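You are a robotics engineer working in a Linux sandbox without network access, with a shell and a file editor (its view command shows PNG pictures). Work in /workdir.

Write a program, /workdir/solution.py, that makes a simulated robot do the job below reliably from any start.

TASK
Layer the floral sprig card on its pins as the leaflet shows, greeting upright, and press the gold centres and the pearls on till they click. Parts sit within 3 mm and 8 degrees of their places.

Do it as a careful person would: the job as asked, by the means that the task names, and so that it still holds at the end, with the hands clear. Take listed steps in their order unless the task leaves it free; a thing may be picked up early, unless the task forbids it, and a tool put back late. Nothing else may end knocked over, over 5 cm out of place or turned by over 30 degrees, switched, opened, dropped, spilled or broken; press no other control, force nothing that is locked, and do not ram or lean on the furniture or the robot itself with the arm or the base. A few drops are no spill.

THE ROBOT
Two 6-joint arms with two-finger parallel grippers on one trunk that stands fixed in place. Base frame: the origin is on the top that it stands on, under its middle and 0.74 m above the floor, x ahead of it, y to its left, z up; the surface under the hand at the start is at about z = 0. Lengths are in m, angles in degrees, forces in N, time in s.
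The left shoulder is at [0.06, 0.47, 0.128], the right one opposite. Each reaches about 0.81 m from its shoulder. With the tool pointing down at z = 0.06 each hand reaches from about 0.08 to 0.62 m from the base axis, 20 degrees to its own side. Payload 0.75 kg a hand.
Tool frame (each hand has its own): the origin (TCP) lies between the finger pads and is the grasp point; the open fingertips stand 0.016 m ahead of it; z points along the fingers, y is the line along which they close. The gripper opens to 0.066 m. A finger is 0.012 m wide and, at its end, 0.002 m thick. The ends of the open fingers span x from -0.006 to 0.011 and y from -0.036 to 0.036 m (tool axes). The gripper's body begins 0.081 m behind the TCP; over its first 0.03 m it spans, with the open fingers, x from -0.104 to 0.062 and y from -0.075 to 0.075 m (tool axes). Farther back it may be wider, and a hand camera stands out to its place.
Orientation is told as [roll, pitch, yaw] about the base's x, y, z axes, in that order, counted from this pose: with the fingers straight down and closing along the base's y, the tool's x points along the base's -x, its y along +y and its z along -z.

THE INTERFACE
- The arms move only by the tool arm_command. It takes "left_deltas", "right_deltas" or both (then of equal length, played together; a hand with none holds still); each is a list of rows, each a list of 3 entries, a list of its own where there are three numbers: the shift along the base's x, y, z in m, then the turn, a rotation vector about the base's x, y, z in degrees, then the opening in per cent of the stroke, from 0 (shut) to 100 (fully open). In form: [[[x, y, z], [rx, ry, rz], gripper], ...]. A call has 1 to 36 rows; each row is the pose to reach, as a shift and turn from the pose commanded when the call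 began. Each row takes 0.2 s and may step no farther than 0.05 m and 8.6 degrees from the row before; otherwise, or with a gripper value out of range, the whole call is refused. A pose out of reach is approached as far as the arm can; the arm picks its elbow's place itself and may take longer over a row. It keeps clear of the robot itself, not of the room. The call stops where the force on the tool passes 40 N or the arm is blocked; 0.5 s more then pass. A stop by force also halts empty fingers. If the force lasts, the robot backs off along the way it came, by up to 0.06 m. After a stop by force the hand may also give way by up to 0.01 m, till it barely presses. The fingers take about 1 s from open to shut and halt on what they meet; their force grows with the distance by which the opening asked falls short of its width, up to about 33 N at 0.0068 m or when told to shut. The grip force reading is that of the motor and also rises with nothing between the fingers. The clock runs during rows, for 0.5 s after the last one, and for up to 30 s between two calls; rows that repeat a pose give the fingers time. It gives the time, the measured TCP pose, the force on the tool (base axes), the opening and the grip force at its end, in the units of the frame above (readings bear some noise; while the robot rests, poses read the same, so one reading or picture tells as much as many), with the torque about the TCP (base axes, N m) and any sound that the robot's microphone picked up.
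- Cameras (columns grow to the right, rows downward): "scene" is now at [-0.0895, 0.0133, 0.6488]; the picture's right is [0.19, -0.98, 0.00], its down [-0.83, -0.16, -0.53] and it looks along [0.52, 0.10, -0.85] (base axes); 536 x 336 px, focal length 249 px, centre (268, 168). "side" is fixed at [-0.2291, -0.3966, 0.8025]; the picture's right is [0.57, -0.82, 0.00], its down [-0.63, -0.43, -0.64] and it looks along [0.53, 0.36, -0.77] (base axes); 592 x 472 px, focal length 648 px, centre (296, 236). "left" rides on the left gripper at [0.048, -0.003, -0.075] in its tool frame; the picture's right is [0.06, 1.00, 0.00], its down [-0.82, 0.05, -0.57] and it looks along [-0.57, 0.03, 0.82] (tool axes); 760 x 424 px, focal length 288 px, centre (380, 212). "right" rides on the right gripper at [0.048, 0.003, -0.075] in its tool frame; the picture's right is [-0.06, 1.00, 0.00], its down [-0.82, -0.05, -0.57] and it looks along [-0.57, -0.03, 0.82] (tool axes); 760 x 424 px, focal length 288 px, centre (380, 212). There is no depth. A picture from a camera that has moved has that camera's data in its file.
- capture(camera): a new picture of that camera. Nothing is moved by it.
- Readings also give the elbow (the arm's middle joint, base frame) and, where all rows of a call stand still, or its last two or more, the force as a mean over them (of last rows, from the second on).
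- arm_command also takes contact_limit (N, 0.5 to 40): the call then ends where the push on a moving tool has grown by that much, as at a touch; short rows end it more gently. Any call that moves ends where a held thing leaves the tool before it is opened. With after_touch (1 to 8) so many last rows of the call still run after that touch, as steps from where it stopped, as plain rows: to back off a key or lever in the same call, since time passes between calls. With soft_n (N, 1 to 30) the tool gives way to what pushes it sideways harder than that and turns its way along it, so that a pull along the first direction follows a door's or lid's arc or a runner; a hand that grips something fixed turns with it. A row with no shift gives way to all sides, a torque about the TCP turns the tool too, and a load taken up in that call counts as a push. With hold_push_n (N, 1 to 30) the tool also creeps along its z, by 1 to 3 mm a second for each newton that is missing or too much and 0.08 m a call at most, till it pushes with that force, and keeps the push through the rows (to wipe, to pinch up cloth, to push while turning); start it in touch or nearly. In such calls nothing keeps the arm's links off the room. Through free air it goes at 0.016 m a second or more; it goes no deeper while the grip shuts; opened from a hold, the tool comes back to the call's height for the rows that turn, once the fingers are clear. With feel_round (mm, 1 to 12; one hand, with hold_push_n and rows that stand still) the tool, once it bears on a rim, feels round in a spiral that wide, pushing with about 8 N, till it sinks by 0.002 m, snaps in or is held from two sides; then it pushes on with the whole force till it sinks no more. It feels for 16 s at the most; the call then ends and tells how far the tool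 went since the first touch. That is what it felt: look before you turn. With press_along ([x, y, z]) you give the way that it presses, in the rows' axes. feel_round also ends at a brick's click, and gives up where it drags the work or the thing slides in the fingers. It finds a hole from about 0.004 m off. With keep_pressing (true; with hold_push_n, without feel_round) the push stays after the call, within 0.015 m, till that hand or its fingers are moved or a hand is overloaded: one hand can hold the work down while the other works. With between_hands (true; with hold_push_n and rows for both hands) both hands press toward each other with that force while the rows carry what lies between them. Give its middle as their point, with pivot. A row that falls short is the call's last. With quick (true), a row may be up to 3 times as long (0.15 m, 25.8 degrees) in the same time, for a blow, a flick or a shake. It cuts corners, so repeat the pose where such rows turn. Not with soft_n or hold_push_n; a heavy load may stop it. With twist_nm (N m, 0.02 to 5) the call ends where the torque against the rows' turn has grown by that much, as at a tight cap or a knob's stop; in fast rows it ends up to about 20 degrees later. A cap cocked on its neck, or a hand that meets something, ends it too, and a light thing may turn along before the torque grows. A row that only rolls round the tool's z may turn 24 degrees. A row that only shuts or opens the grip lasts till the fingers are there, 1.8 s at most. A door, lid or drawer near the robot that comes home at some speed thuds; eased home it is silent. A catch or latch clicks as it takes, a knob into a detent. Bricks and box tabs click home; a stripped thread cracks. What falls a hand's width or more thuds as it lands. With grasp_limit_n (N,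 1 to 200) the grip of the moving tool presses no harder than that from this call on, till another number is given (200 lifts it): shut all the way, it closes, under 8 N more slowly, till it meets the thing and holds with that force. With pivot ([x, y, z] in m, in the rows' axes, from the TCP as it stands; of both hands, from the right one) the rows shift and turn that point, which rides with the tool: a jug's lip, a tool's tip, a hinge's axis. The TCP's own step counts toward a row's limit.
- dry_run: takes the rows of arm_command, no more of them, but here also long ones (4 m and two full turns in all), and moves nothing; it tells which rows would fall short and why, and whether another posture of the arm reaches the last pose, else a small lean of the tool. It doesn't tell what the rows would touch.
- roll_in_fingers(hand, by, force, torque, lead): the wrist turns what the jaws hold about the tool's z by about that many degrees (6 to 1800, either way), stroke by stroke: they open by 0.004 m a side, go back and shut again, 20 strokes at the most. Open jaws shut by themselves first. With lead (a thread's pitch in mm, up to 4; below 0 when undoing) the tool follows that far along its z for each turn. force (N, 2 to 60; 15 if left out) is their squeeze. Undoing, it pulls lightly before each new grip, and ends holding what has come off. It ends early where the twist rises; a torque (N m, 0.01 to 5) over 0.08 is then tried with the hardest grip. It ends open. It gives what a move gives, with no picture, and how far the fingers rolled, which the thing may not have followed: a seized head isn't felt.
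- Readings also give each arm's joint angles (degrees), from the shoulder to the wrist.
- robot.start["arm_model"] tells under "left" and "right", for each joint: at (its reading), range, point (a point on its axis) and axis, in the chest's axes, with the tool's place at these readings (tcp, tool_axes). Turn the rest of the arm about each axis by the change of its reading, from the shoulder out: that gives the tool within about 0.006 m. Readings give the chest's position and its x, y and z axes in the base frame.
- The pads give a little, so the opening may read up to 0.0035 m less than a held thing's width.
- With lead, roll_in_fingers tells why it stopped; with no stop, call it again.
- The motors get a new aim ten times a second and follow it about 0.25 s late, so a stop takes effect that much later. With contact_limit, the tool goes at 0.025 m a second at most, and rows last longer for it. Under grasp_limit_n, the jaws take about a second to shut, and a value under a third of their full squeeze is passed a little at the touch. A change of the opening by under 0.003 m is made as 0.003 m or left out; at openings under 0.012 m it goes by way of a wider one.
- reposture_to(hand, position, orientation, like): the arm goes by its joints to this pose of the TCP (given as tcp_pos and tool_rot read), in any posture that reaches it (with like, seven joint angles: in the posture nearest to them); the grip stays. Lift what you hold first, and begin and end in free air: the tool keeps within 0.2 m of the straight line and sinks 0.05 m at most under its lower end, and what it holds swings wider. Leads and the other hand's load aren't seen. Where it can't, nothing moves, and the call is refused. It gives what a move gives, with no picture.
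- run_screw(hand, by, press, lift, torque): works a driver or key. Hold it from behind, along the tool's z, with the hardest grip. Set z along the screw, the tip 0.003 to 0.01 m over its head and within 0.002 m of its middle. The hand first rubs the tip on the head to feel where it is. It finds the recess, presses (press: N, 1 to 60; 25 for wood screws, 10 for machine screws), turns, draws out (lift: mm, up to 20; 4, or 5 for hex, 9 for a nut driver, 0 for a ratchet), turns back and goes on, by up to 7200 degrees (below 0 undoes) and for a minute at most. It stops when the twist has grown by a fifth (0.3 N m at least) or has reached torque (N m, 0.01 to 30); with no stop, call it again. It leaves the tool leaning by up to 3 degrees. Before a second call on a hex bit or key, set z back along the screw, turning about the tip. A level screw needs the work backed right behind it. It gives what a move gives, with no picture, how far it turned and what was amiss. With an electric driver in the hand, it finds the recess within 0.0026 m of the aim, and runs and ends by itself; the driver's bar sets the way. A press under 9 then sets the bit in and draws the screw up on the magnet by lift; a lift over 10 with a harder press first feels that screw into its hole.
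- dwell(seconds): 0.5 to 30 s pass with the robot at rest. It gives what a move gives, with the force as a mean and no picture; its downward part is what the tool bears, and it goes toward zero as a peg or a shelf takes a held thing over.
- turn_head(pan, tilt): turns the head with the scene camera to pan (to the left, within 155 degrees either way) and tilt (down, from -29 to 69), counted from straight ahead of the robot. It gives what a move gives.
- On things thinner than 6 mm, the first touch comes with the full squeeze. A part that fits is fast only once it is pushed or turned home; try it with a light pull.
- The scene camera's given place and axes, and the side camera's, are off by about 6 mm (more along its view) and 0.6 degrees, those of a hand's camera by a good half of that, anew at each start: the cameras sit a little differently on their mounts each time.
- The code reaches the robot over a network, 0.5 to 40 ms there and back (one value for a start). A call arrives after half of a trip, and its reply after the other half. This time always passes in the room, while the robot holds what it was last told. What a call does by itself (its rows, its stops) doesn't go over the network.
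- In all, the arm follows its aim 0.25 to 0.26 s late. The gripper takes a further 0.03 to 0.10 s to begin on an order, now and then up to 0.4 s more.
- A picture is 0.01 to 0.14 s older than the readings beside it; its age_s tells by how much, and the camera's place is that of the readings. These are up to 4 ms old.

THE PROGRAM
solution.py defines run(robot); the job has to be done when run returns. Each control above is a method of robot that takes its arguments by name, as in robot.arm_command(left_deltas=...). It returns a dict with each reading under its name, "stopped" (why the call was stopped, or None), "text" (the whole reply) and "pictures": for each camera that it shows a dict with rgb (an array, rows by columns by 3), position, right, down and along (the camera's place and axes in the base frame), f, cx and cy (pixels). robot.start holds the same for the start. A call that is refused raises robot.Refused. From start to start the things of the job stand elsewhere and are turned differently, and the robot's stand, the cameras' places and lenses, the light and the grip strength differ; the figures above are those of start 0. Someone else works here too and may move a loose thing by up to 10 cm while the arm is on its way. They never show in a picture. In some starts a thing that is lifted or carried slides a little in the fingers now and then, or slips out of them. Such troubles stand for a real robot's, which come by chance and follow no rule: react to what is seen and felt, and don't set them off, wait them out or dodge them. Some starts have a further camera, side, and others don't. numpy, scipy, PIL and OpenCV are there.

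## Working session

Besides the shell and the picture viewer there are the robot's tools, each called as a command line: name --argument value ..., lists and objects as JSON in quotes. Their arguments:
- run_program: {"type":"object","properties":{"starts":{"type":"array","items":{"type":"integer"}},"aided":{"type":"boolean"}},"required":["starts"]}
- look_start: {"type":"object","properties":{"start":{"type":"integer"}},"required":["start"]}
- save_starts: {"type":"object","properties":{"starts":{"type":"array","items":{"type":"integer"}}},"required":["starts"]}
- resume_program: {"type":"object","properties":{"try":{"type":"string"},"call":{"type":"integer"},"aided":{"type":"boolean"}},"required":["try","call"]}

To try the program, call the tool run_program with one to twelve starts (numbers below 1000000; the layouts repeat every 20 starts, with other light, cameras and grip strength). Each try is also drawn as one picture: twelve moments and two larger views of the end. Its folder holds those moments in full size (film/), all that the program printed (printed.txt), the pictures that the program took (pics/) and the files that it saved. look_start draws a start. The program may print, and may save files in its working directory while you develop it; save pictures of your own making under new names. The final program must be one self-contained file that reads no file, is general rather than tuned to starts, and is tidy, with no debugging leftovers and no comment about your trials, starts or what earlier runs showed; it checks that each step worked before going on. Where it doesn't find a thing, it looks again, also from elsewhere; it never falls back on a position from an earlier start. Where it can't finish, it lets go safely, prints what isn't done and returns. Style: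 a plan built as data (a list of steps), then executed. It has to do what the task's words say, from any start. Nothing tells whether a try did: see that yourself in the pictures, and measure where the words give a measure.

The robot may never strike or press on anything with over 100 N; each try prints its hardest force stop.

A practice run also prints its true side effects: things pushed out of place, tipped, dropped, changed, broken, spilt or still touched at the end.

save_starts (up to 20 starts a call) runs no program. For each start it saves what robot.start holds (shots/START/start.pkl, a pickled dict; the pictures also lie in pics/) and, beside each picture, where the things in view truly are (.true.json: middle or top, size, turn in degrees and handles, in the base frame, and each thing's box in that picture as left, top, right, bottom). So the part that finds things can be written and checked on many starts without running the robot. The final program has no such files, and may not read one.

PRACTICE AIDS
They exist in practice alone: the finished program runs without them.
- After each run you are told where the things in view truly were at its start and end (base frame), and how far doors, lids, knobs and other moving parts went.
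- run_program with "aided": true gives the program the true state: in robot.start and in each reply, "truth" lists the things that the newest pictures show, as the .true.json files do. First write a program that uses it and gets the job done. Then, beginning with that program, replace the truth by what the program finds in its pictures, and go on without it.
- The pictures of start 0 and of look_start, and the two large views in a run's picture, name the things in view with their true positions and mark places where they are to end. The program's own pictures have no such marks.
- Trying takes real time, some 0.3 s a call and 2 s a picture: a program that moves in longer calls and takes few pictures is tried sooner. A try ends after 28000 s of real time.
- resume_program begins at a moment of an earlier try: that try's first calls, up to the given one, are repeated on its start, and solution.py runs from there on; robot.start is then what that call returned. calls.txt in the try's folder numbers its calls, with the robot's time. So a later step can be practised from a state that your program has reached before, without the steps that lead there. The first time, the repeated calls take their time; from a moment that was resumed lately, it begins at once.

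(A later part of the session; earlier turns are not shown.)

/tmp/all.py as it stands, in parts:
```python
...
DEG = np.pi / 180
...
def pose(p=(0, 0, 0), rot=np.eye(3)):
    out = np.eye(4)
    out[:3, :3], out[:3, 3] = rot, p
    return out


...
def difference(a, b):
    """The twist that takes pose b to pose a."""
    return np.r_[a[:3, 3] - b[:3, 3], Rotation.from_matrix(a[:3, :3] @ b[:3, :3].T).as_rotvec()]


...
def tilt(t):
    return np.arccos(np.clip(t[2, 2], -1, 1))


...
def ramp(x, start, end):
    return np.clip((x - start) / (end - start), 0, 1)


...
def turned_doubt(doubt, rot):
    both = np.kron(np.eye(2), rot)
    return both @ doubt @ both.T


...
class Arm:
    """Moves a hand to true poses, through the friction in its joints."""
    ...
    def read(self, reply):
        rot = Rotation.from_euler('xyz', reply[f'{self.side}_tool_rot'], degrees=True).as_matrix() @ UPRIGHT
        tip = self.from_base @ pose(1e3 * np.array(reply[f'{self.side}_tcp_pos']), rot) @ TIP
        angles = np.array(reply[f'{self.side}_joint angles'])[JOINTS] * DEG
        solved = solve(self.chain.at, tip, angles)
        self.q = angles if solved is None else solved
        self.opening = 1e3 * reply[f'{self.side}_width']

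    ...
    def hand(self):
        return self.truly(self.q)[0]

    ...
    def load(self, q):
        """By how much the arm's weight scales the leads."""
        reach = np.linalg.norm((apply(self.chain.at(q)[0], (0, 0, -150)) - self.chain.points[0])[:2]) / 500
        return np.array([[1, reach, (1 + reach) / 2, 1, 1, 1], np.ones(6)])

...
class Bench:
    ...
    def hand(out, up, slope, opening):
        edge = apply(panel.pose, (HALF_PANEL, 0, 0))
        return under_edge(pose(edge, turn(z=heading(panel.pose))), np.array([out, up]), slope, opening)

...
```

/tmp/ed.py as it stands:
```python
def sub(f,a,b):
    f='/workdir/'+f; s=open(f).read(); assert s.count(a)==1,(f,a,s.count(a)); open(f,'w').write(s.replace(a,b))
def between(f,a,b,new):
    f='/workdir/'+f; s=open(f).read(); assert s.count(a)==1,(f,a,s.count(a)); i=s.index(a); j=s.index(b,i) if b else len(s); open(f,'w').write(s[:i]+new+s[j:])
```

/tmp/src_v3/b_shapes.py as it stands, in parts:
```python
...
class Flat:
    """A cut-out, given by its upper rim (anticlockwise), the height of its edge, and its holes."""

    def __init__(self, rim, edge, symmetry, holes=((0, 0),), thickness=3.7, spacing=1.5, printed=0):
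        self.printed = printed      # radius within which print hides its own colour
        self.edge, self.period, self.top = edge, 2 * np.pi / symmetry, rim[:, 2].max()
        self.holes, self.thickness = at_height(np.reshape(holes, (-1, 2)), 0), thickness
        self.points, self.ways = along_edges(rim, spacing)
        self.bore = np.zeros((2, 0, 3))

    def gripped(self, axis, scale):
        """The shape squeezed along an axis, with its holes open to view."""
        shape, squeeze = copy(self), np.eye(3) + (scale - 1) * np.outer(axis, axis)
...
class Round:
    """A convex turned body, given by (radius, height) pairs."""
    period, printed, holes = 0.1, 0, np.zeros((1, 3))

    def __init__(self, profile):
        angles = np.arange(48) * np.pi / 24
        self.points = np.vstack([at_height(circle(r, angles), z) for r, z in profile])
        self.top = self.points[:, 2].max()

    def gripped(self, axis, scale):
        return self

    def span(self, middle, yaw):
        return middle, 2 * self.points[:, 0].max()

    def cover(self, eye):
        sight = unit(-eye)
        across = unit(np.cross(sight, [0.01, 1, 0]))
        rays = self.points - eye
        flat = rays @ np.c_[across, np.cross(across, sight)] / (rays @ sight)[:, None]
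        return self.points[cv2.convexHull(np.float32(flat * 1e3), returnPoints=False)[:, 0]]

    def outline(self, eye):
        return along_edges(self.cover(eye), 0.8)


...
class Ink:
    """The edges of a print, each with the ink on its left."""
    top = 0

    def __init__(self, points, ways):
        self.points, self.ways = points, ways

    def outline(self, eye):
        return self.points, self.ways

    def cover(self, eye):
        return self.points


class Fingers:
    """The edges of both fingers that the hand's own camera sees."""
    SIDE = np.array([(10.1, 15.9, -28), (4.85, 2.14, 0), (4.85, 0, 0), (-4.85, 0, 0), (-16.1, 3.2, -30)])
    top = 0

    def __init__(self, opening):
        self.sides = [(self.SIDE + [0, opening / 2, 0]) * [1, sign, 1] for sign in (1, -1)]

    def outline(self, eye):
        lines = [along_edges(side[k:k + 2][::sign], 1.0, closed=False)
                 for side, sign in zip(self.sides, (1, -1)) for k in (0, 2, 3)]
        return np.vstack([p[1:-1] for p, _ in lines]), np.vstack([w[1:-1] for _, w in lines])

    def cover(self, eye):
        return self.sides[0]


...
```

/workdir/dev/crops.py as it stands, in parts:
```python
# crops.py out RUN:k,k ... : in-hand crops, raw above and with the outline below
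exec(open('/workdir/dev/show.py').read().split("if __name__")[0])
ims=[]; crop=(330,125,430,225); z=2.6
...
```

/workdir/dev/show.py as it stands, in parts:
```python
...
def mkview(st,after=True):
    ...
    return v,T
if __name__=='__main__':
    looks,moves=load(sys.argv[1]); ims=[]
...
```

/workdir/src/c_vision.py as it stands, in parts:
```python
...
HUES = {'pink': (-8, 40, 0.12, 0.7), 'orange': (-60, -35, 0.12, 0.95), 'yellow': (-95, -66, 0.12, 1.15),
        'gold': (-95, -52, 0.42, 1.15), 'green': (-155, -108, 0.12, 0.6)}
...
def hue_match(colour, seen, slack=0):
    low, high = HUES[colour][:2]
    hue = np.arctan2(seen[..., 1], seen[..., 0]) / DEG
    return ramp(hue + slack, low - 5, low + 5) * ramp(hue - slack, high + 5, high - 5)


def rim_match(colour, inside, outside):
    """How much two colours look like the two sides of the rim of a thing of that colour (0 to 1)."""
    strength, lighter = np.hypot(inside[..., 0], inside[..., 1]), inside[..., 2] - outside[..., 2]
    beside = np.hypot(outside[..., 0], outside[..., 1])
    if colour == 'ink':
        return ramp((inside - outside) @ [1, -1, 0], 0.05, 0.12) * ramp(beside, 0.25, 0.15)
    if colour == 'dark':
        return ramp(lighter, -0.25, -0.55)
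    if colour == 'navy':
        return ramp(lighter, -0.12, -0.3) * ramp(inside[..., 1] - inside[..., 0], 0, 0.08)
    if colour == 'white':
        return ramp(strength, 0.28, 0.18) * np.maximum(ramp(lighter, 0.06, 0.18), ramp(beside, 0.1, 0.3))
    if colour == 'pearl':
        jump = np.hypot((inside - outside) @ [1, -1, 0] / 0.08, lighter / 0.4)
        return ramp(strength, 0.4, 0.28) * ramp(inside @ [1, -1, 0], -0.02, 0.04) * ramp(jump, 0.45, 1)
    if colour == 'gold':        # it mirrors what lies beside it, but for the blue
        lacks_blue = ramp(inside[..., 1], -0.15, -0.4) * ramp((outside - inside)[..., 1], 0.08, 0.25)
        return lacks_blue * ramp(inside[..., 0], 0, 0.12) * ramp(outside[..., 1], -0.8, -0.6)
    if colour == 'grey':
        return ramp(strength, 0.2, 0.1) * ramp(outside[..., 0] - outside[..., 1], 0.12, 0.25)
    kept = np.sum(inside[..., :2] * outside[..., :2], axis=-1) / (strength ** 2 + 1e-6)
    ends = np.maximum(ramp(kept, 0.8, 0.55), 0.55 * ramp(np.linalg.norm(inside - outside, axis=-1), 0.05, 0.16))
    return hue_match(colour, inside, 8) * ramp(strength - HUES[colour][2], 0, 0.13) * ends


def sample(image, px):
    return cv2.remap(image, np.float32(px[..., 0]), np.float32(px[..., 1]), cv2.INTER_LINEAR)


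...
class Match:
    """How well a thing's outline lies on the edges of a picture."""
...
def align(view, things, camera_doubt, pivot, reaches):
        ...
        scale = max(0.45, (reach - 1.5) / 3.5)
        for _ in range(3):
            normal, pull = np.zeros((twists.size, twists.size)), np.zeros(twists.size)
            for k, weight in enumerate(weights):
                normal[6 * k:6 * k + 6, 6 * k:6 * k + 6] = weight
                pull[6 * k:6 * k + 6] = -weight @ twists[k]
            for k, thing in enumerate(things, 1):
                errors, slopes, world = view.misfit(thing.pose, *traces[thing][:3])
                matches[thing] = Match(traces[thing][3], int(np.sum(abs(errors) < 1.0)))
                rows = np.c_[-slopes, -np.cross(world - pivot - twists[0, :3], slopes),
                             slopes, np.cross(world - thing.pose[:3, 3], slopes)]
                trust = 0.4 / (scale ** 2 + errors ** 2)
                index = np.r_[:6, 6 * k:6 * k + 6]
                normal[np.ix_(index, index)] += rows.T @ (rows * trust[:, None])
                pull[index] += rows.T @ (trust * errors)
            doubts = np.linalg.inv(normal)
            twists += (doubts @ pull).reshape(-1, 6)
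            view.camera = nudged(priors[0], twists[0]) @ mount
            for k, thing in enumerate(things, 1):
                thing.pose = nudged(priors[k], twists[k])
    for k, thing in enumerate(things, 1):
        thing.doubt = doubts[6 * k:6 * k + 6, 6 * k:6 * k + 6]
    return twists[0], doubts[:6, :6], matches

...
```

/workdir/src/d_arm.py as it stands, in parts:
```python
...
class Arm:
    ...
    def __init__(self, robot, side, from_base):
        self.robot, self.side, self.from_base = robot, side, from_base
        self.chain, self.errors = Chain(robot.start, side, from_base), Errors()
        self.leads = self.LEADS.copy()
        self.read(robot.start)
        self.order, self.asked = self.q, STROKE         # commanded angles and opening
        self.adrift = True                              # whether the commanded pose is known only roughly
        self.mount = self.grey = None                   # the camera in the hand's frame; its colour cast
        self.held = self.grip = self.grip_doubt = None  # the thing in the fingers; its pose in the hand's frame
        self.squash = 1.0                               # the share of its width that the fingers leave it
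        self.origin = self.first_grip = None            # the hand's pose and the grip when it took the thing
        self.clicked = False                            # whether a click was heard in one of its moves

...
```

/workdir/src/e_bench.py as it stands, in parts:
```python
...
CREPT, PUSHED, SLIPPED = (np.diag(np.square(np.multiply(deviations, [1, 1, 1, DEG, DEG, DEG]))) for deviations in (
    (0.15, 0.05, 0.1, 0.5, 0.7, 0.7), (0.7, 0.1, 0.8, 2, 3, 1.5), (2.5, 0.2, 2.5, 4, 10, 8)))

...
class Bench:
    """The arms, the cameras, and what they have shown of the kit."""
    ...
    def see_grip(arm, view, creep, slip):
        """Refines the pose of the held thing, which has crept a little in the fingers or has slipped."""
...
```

View /workdir/v/s.png

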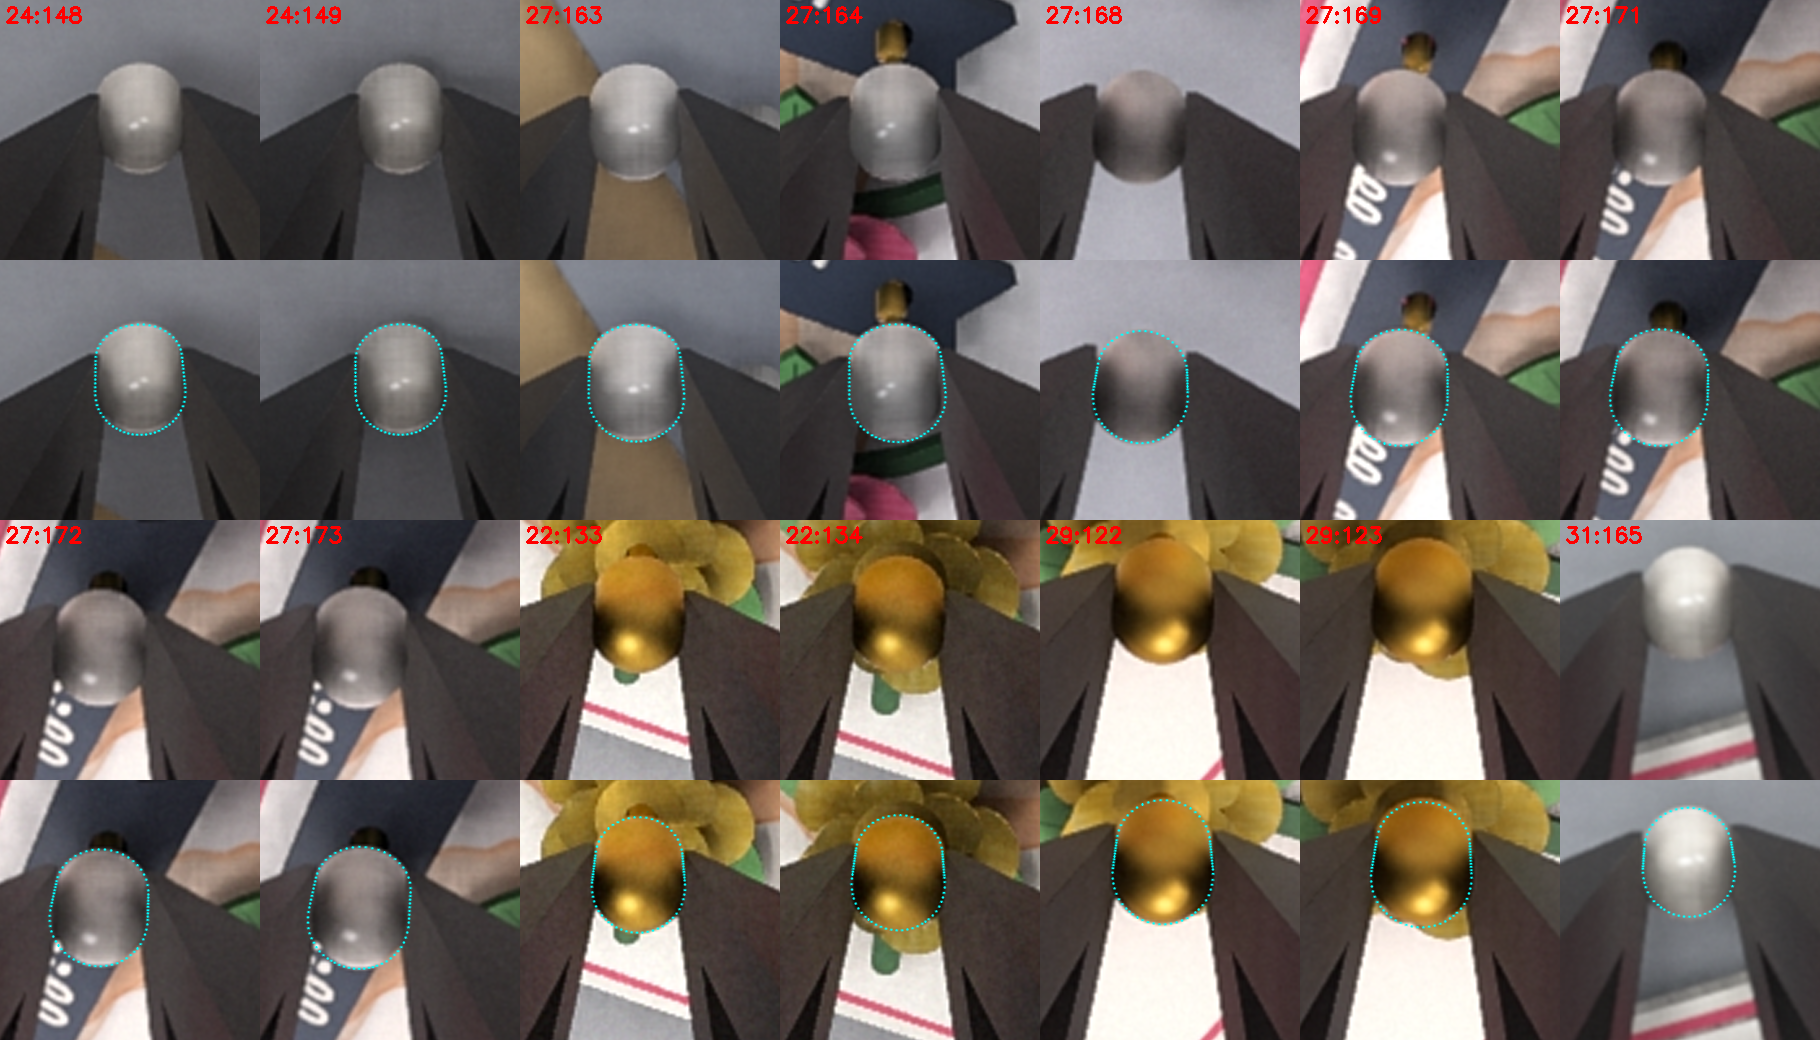

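```bash
cd /workdir; cat > /tmp/e3.py <<'E'
exec(open('/tmp/ed.py').read())
c='src/c_vision.py'
between(c,"    if colour == 'gold':        # it mirrors","    if colour == 'grey':","")
between(c,"    kept = np.sum(inside","\n\ndef sample(","""    contrast = 0.55 * ramp(np.linalg.norm(inside - outside, axis=-1), 0.05, 0.16)
    if colour == 'gold':        # it mirrors what lies beside it, but for the blue
        on_yellow = ramp(outside[..., 1], -0.6, -0.8)
        ends = np.maximum((1 - on_yellow) * ramp((outside - inside)[..., 1], 0.08, 0.25), on_yellow * contrast)
        return ramp(inside[..., 1], -0.15, -0.4) * ramp(inside[..., 0], 0, 0.12) * ends
    kept = np.sum(inside[..., :2] * outside[..., :2], axis=-1) / (strength ** 2 + 1e-6)
    return hue_match(colour, inside, 8) * ramp(strength - HUES[colour][2], 0, 0.13) * np.maximum(ramp(kept, 0.8, 0.55), contrast)
""")
between(c,"                matches[thing] = Match(traces","            doubts = np.linalg.inv(normal)","""                halo = thing.shape.halo
                uneven = errors - np.clip(np.median(errors) if len(errors) else 0, -halo, halo)
                matches[thing] = Match(traces[thing][3], int(np.sum(abs(uneven) < 1.0)))
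                rows = np.c_[-slopes, -np.cross(world - pivot - twists[0, :3], slopes),
                             slopes, np.cross(world - thing.pose[:3, 3], slopes)]
                trust = 0.4 / (scale ** 2 + uneven ** 2)
                weighted = trust[:, None] * (rows - trust @ rows * halo ** 2 / (1 + halo ** 2 * trust.sum()))
                index = np.r_[:6, 6 * k:6 * k + 6]
                normal[np.ix_(index, index)] += rows.T @ weighted
                pull[index] += errors @ weighted
""")
b='src/b_shapes.py'
sub(b,'''and its holes."""

    def __init__(self, rim''','''and its holes."""
    halo = 0    # pixels by which its whole outline may seem swollen or shrunk

    def __init__(self, rim''')
sub(b,"    period, printed, holes = 0.1, 0, np.zeros((1, 3))","    period, printed, halo, holes = 0.1, 0, 1.2, np.zeros((1, 3))")
sub(b,'''on its left."""
    top = 0''','''on its left."""
    top = halo = 0''')
sub(b,"""(-16.1, 3.2, -30)])
    top = 0""","""(-16.1, 3.2, -30)])
    top = halo = 0""")
sub('src/e_bench.py',"(2.5, 0.2, 2.5, 4, 10, 8)","(1.2, 0.2, 2.5, 4, 10, 8)")
E
python3 /tmp/e3.py; cat > dev/t_gold2.py <<'E'
exec(open('/workdir/dev/show.py').read().split("if __name__")[0])
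class A:
    def carried(s): return replace(s.held,pose=s.hand@s.grip,doubt=turned_doubt(s.grip_doubt,s.hand[:3,:3]))
    note_grip=Arm.note_grip
for run in sys.argv[1:]:
    looks,moves=load(run); seqs=[]
    for k,l in enumerate(looks):
        if l['held'] and l['held'][:5] in ('centr','pearl'):
            if not looks[k-1]['held']: seqs.append([])
            seqs[-1].append(k)
    for seq in seqs[:7]:
        a=A(); a.grip=g0=looks[seq[0]]['grip']; a.grip_doubt=looks[seq[0]]['grip_doubt']; out=[]
        for i,k in enumerate(seq[:7]):
            v,T=mkview(looks[k]); a.held=T[looks[k]['held']]; a.hand=looks[k]['after']
            Bench.see_grip(a,v,*(turned_doubt(d,a.hand[:3,:3]) for d in (PUSHED if i>3 else CREPT,SLIPPED)))
            m=v.matches[a.held]; d=difference(a.grip,g0); out.append(f'{d[0]:4.1f} {d[2]:4.1f} {d[4]/DEG:3.0f} {m.hits*100//m.shown:3d}%')
        print(run[-2:],seq[0],a.held.name[:5],round(180-tilt(g0)/DEG),'|'.join(out))
E
python3 dev/t_gold2.py 027_start{22,24,27,29,31,33}
```

```text
22 116 centr 1 -0.3 -0.1   0  92%|-0.2 -0.1   1  89%|-0.2 -0.1   1  78%|-0.1 -0.0   1  89%
22 123 centr 1  0.1  0.0  -0  97%| 0.1 -0.0   0  84%| 0.2 -0.0   0  84%| 0.2 -0.0   0  78%| 0.3 -0.0   2  84%
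22 131 centr 0  0.4  0.0  -0 100%| 0.4  0.0  -0  89%| 0.4  0.0   0  86%| 0.5  0.0  -1  81%| 0.5  0.0  -2  83%
24 112 centr 18 -0.1  0.0  -0  97%|-0.1  0.0   0 100%|-0.1  0.0  -0  97%|-0.2 -0.0  -0  90%|-0.1 -0.0   0  93%
24 120 centr 5 -0.4 -0.1   0 100%|-0.4 -0.1   1  86%|-0.4 -0.1   1  83%|-0.3 -0.2   1  80%|-0.1 -0.1   1  81%|-0.1 -0.1   0  76%
24 131 centr 12 -0.9 -0.0   1  97%|-0.9 -0.0   1  92%|-0.8 -0.0   1  92%|-0.8 -0.1   1  92%
24 148 pearl 12 -0.1 -0.0  -0  78%|-0.1 -0.1  -0  89%
24 152 pearl 12 -0.8 -0.0   0  82%|-0.7 -0.1   0  87%
24 156 pearl 12 -0.3 -0.0   0  85%|-0.3 -0.1   0  90%
24 160 pearl 12 -0.8 -0.0   0  76%|-0.8 -0.1   0  81%
27 114 centr 1 -0.6 -0.1   1  94%|-0.6 -0.1   1  89%|-0.6 -0.2   1  94%|-0.6 -0.2   1  92%|-0.5 -0.3   1  92%|-0.4 -0.4   1  94%|-0.3 -0.5   2  94%
27 127 centr 6 -0.5 -0.0   0  90%|-0.4 -0.0  -0 100%|-0.4 -0.1  -0  97%|-0.4 -0.1  -0 100%|-0.3 -0.1   1  88%|-0.2 -0.0   2  81%
27 136 centr 11 -0.8 -0.0   1  97%|-0.7 -0.0   1  85%|-0.7 -0.1   1  86%|-0.7 -0.1   1  97%|-0.7 -0.1   1  90%|-0.6 -0.2   2  88%|-0.6 -0.3   1  86%
27 163 pearl 12 -0.6 -0.0   0  92%|-0.6 -0.1   0  85%|-0.6 -0.1   0  89%
27 168 pearl 1 -0.2 -0.0   0  88%|-0.3 -0.1   1  88%|-0.2 -0.1   1  91%|-0.2 -0.1   1  94%|-0.1 -0.2   2  82%| 0.1 -0.4   3  70%| 0.4 -0.7   4  67%
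27 178 pearl 1  1.0  0.1  -0  80%| 1.5  0.2  -1  86%| 1.6  0.2  -1  80%| 1.7  0.2  -0  91%| 1.8  0.1   0  86%| 1.9 -0.0   1  88%| 2.0 -0.2   2  86%
27 190 pearl 1 -1.2 -0.2   1  79%|-1.2 -0.2   1  91%|-1.2 -0.2   1  91%|-1.2 -0.2   1  94%|-1.2 -0.4   2  91%|-1.1 -0.5   2  88%|-0.9 -0.7   3  88%
29 103 centr 1 -0.5 -0.1   0  97%|-0.5 -0.1   0  94%|-0.5 -0.1   0  94%|-0.5 -0.1   1 100%|-0.4 -0.2   1 100%
29 111 centr 0 -0.2 -0.0   0  94%|-0.1 -0.0   1  89%|-0.1 -0.0   1  83%|-0.2 -0.0   1  86%
29 118 centr 0  0.2  0.0  -0  97%| 0.2 -0.0  -0  88%| 0.2 -0.0  -0  97%| 0.2 -0.0  -0  80%| 0.2 -0.1  -0  86%| 0.3 -0.1   1  83%| 0.5 -0.3   3  75%
31 102 centr 1 -0.3 -0.0   0  97%|-0.2 -0.0   0  92%|-0.2 -0.0   1  92%|-0.2 -0.1   1  92%|-0.1 -0.2   1  95%|-0.0 -0.3   2  95%| 0.1 -0.4   3  95%
31 112 centr 0 -0.6 -0.1   0 100%|-0.6 -0.1   0  78%|-0.6 -0.1   0  78%|-0.6 -0.1   1  76%
31 119 centr 11 -0.4 -0.0   0 100%|-0.4 -0.0   0  85%|-0.4 -0.0   0  92%|-0.4 -0.0   0  95%|-0.2 -0.0   1  97%|-0.2 -0.1   1  92%
31 138 pearl 6  0.6  0.1  -0  71%| 0.7 -0.2   5  97%| 0.8 -0.3   5  97%| 0.8 -0.5   5  97%| 0.9 -0.6   6  97%| 1.0 -0.8   6  94%| 1.2 -0.9   6  91%
31 150 pearl 6  0.2 -0.0   0  97%| 0.6  0.0  -0  89%| 0.6  0.0  -0  83%| 0.6 -0.0  -0  88%| 0.6 -0.1   0  86%| 0.7 -0.2   0  86%| 0.8 -0.5   0  88%
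31 165 pearl 0 -0.1  0.0   0  69%|-0.3 -0.0   0  63%|-0.5 -0.1   1  63%|-0.6 -0.1   2  75%|-0.5 -0.2   3  86%
33 120 centr 0  0.2  0.0   0  92%| 0.2  0.0   1  87%| 0.3 -0.0   1  90%| 0.3 -0.0   1  90%| 0.3 -0.1   1  94%| 0.3 -0.2   1  97%
33 131 centr 6  0.2 -0.0   0  90%| 0.2 -0.0   0  80%| 0.2 -0.0   1  92%| 0.3 -0.0   1  87%| 0.3 -0.2   1  77%| 0.6  0.1   1  71%| 0.6  0.3   2  70%
33 141 centr 6  0.0 -0.0   0  94%| 0.1 -0.0   0  90%| 0.1 -0.0   1  87%| 0.1 -0.1   1  95%| 0.2 -0.3   2  82%
33 158 pearl 0  0.4  0.0  -0  97%| 0.3 -0.0   0  91%| 0.3 -0.0   0  97%| 0.3 -0.0   0  88%| 0.4 -0.0   1  85%| 0.4 -0.0   1  91%
33 167 pearl 0 -0.0  0.0  -0  72%|-0.3 -0.1   0  77%|-0.4 -0.1   1  69%|-0.4 -0.1   1  88%|-0.6 -0.2   1  94%
```

```bash
cd /workdir; ls; ls src dev; wc -l src/*; cat src/a_head.py src/b_shapes.py
```

```text
__pycache__
dev
mont.py
pics
runs
shots
solution.py
src
start0
v
dev:
all.py
an1.py
an2.py
an3.py
an4.py
an5.py
an6.py
ba.pkl
ba.py
ba2.pkl
ba2.py
base0.py
build.sh
capfit.py
capfit2.py
col.py
crops.py
drift.py
fake.py
fing.py
g1.py
g2.py
g3.py
g4.py
g5.py
g6.py
harness.py
id1.py
id2.py
idle.py
kin.py
lay.py
ld.py
lf.py
lib.py
lint.py
m1.py
m2.py
m3.py
m4.py
mv.py
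p1.py
p2.py
p3.py
p4.py
p5.py
pearl.py
pins.py
rect.py
rl.py
rl0.py
show.py
sm.sh
sq.py
t2.py
t3.py
t4.py
t5.py
t6.py
t_gold.py
t_gold2.py
t_gr.py
t_mask.py
t_off.py
t_pan.py
t_scene.py
vis0.py

src:
a_head.py
b_shapes.py
c_vision.py
d_arm.py
e_bench.py
f_panel.py
g_parts.py
h_plan.py
  110 src/a_head.py
  195 src/b_shapes.py
  310 src/c_vision.py
  342 src/d_arm.py
  255 src/e_bench.py
  105 src/f_panel.py
  308 src/g_parts.py
  130 src/h_plan.py
 1755 total
"""Layers the floral sprig card on its pins and presses the centres and pearls on.

Lengths are in mm and angles in radians. Poses are 4 x 4 matrices in the card's
frame: x to the card's right, y to its top, z up from the table. A hand's pose is
that of the point between its fingertips, with the tool's axes.
"""
from collections import defaultdict
from contextlib import suppress
from copy import copy
from dataclasses import dataclass, replace
from itertools import product

import cv2
import numpy as np
from scipy.spatial import cKDTree
from scipy.spatial.transform import Rotation

DEG = np.pi / 180


class Trouble(Exception):
    """A step did not work out."""


class Astray(Trouble):
    """The hands are not where they were thought to be."""


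# ---------------------------------------------------------------- geometry

def pose(p=(0, 0, 0), rot=np.eye(3)):
    out = np.eye(4)
    out[:3, :3], out[:3, 3] = rot, p
    return out


def turn(x=0.0, y=0.0, z=0.0):
    return Rotation.from_rotvec([x, y, z]).as_matrix()


def inverse(t):
    return pose(-t[:3, :3].T @ t[:3, 3], t[:3, :3].T)


def apply(t, points):
    return np.asarray(points, float) @ t[:3, :3].T + t[:3, 3]


def nudged(t, twist):
    """The pose shifted by twist[:3] and turned about its origin by twist[3:]."""
    return pose(t[:3, 3] + twist[:3], turn(*twist[3:]) @ t[:3, :3])


def difference(a, b):
    """The twist that takes pose b to pose a."""
    return np.r_[a[:3, 3] - b[:3, 3], Rotation.from_matrix(a[:3, :3] @ b[:3, :3].T).as_rotvec()]


def raised(t, height):
    return pose(t[:3, 3] + [0, 0, height], t[:3, :3])


def heading(t):
    return np.arctan2(t[1, 0] - t[0, 1], t[0, 0] + t[1, 1])


def tilt(t):
    return np.arccos(np.clip(t[2, 2], -1, 1))


def wrapped(angle, period=2 * np.pi):
    return (angle + period / 2) % period - period / 2


def unit(v):
    return v / (np.linalg.norm(v, axis=-1, keepdims=True) + 1e-12)


def ramp(x, start, end):
    return np.clip((x - start) / (end - start), 0, 1)


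def spread(xy, z, lean, yaw):
    """Covariance of a pose from its standard deviations in mm and degrees."""
    return np.diag(np.square([xy, xy, z, lean * DEG, lean * DEG, yaw * DEG]))


def turned_doubt(doubt, rot):
    both = np.kron(np.eye(2), rot)
    return both @ doubt @ both.T


def circle(radius, angles):
    return radius * np.c_[np.cos(angles), np.sin(angles)]


def at_height(points, z):
    return np.c_[points, np.broadcast_to(z, len(points))]


def along_edges(corners, spacing, closed=True):
    """Points along a polygon's edges, and the edges' directions there."""
    ends = np.roll(corners, -1, axis=0)
    points, ways = [], []
    for a, b in list(zip(corners, ends))[:None if closed else -1]:
        count = max(1, round(np.linalg.norm(b - a) / spacing))
        points.append(a + (np.arange(count)[:, None] + 0.5) / count * (b - a))
        ways.append(np.tile(unit(b - a), (count, 1)))
    return np.vstack(points), np.vstack(ways)


# ---------------------------------------------------------------- the kit's shapes

MAT_TOP = 9.0
CARD_TOP = 14.0
PANEL_TOP = 16.3
HOLE = 2.47     # radius
PINS = {'pink': (-43, 5, 35.5), 'orange': (2, 21, 35.5), 'yellow': (46, 8, 35.5),
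        'left': (-41, -42, 27.5), 'right': (41, -42, 27.5)}


class Flat:
    """A cut-out, given by its upper rim (anticlockwise), the height of its edge, and its holes."""
    halo = 0    # pixels by which its whole outline may seem swollen or shrunk

    def __init__(self, rim, edge, symmetry, holes=((0, 0),), thickness=3.7, spacing=1.5, printed=0):
        self.printed = printed      # radius within which print hides its own colour
        self.edge, self.period, self.top = edge, 2 * np.pi / symmetry, rim[:, 2].max()
        self.holes, self.thickness = at_height(np.reshape(holes, (-1, 2)), 0), thickness
        self.points, self.ways = along_edges(rim, spacing)
        self.bore = np.zeros((2, 0, 3))

    def gripped(self, axis, scale):
        """The shape squeezed along an axis, with its holes open to view."""
        shape, squeeze = copy(self), np.eye(3) + (scale - 1) * np.outer(axis, axis)
        shape.points, shape.ways = self.points @ squeeze, unit(self.ways @ squeeze)
        ring = at_height(circle(HOLE, -np.arange(24) * np.pi / 12), 0)
        shape.bore = np.array([(self.holes[:, None] + ring @ squeeze).reshape(-1, 3),
                               np.tile(unit(np.cross(ring, [0, 0, 1]) @ squeeze), (len(self.holes), 1))])
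        return shape

    def span(self, middle, yaw):
        """The middle and the width of what the fingers close on, set about that middle with that yaw."""
        across = (self.points - middle) @ turn(z=yaw)
        low, high = np.percentile(across[abs(across[:, 0]) < 6.5, 1], (0, 100))
        return middle + turn(z=yaw)[:, 1] * (low + high) / 2, high - low

    def cover(self, eye):
        facing = np.sum((eye - self.points) * np.cross(self.ways, [0, 0, 1]), axis=1) > 0
        return self.points - facing[:, None] * [0, 0, self.edge]

    def outline(self, eye):
        """Points of the outline as seen from the eye, and its direction there."""
        points, ways = self.bore
        slant = np.sum((eye - points) * np.cross(ways, [0, 0, 1]), axis=1) / eye[2]
        sight = self.thickness * np.linalg.norm((eye - points)[:, :2], axis=1) / eye[2]
        clear = 2 * HOLE * abs(slant) * self.thickness > sight ** 2
        points = points + (slant < 0)[:, None] * [0, 0, self.thickness]
        return np.vstack([self.cover(eye), points[clear]]), np.vstack([self.ways, ways[clear]])


class Round:
    """A convex turned body, given by (radius, height) pairs."""
    period, printed, halo, holes = 0.1, 0, 1.2, np.zeros((1, 3))

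    def __init__(self, profile):
        angles = np.arange(48) * np.pi / 24
        self.points = np.vstack([at_height(circle(r, angles), z) for r, z in profile])
        self.top = self.points[:, 2].max()

    def gripped(self, axis, scale):
        return self

    def span(self, middle, yaw):
        return middle, 2 * self.points[:, 0].max()

    def cover(self, eye):
        sight = unit(-eye)
        across = unit(np.cross(sight, [0.01, 1, 0]))
        rays = self.points - eye
        flat = rays @ np.c_[across, np.cross(across, sight)] / (rays @ sight)[:, None]
        return self.points[cv2.convexHull(np.float32(flat * 1e3), returnPoints=False)[:, 0]]

    def outline(self, eye):
        return along_edges(self.cover(eye), 0.8)


def rectangle(half_x, half_y, z, edge, spacing=3.5):
    corners = np.array([[-1, -1], [1, -1], [1, 1], [-1, 1]]) * [half_x, half_y]
    return Flat(at_height(corners, z), edge, 2, [p[:2] for p in PINS.values()], edge, spacing)


def stem_shape(half_width=2.68, ring=7.14):
    """The stem, about its middle hole."""
    spine = np.array([(-72.8, -23.9), (-59.8, -8), *(PINS[c][:2] for c in ('pink', 'orange', 'yellow')), (71.8, 15.8)])
    spine -= PINS['orange'][:2]
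    rim = []
    for line in (spine, spine[::-1]):
        ways = np.unwrap(np.arctan2(*np.diff(line, axis=0).T[::-1]))
        for joint, before, after in zip(line[1:-1], ways, ways[1:]):
            if abs(joint[0]) < 50:
                neck = np.arcsin(half_width / ring)
                rim.append(joint + circle(ring, np.linspace(before - np.pi + neck, after - neck, 13)))
            else:
                rim.append(joint + circle(half_width, [(before + after - np.pi) / 2]))
        rim.append(line[-1] + circle(half_width, ways[-1] + np.linspace(-np.pi / 2, np.pi / 2, 5)))
    return Flat(at_height(np.vstack(rim), 3.1), 3.0, 1, spine[2:5], 3.1)


def leaf_shape():
    quarter = np.array([(32.9, 0), (30.4, 2.95), (27.3, 5.53), (24.3, 7.45), (21.3, 8.84), (18.2, 9.55), (15.2, 9.45),
                        (12.1, 8.58), (9.1, 7.22), (7.1, 5.4), (4.96, 5), (3.5, 6.1), (1.8, 6.8), (0, 7.05)])
    half = np.vstack([quarter, quarter[-2:0:-1] * [-1, 1]])
    return Flat(at_height(np.vstack([half, -half]), 2.5), 2.5, 2, thickness=2.5)


def blossom_shape(radius, height, cup):
    angles = np.array([-33, -29, -24, -18, -12, -6, 0, 6, 12, 18, 24, 29, 33]) * DEG
    radii = radius * np.interp(abs(angles) / DEG, [0, 6, 12, 18, 24, 29, 33], [1, .985, .97, .923, .873, .795, .713])
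    petal = at_height(circle(radii[:, None], angles), height - cup * (radius - radii * np.cos(angles)))
    return Flat(np.vstack([petal @ turn(z=k * 72 * DEG).T for k in range(5)]), 0, 5)


def banner_shape(length=55.85, width=9.03, notch=4.7):
    half = np.array([(length, -width), (length - notch, 0), (length, width)])
    return Flat(at_height(np.vstack([half, -half]), 5.0), 5.0, 2, [(-41, 0), (41, 0)], 5.0, printed=29)


def cap_shape(radius, height, dome):
    arc = np.linspace(0, np.pi / 2, 8)
    return Round([(radius, 0), *np.c_[radius * np.cos(arc), height - dome * (1 - np.sin(arc))]])


class Ink:
    """The edges of a print, each with the ink on its left."""
    top = halo = 0

    def __init__(self, points, ways):
        self.points, self.ways = points, ways

    def outline(self, eye):
        return self.points, self.ways

    def cover(self, eye):
        return self.points


class Fingers:
    """The edges of both fingers that the hand's own camera sees."""
    SIDE = np.array([(10.1, 15.9, -28), (4.85, 2.14, 0), (4.85, 0, 0), (-4.85, 0, 0), (-16.1, 3.2, -30)])
    top = halo = 0

    def __init__(self, opening):
        self.sides = [(self.SIDE + [0, opening / 2, 0]) * [1, sign, 1] for sign in (1, -1)]

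    def outline(self, eye):
        lines = [along_edges(side[k:k + 2][::sign], 1.0, closed=False)
                 for side, sign in zip(self.sides, (1, -1)) for k in (0, 2, 3)]
        return np.vstack([p[1:-1] for p, _ in lines]), np.vstack([w[1:-1] for _, w in lines])

    def cover(self, eye):
        return self.sides[0]


@dataclass(eq=False)
class Thing:
    name: str
    colour: str
    shape: object
    rest: float                 # height of its underside where it is laid out
    pose: np.ndarray = None     # None while its place is unknown
    doubt: np.ndarray = None    # covariance of the pose
    last: tuple = (0, 135)      # where to begin to look for it
    slack: tuple = (0, 0)       # how far its height (mm) and its lean (degrees) may be off
    placed: bool = False
    fast: bool = False          # whether it has clicked home

    @property
    def summit(self):
        return self.pose[2, 3] + self.shape.top

    def footprint(self):
        """Points all over the area under it."""
        return apply(self.pose, np.vstack([self.shape.points[::3] * [share, share, 0] for share in (0.25, 0.5, 0.75, 1)]))


def kit():
    things = [
        Thing('card', 'pink', rectangle(85.35, 60.4, 0.3, 0), CARD_TOP),
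        Thing('mat', 'grey', rectangle(339.4, 139.5, MAT_TOP, MAT_TOP, 6), 0),
        Thing('panel', 'white', rectangle(82.29, 57.26, 2, 2), 23),
        Thing('banner', 'navy', banner_shape(), 23),
        Thing('large pink', 'pink', blossom_shape(23.3, 9.8, 0.25), 21),
        Thing('large orange', 'orange', blossom_shape(20.2, 9.8, 0.33), 21),
        Thing('large yellow', 'yellow', blossom_shape(17.74, 9.7, 0.40), 21),
        Thing('small pink', 'pink', blossom_shape(16.77, 8.9, 0.37), 21),
        Thing('small orange', 'orange', blossom_shape(14.55, 8.8, 0.54), 21),
        Thing('small yellow', 'yellow', blossom_shape(12.75, 8.8, 0.68), 21),
        *(Thing(f'leaves {k}', 'green', leaf_shape(), 21) for k in (1, 2, 3)),
        Thing('stem', 'green', stem_shape(), 21),
        *(Thing(f'centre {k}', 'gold', cap_shape(6.25, 14, 4.9), MAT_TOP) for k in (1, 2, 3)),
        *(Thing(f'pearl {k}', 'pearl', cap_shape(5.9, 11.7, 4.8), MAT_TOP) for k in (1, 2)),
    ]
    return {thing.name: thing for thing in things}
```

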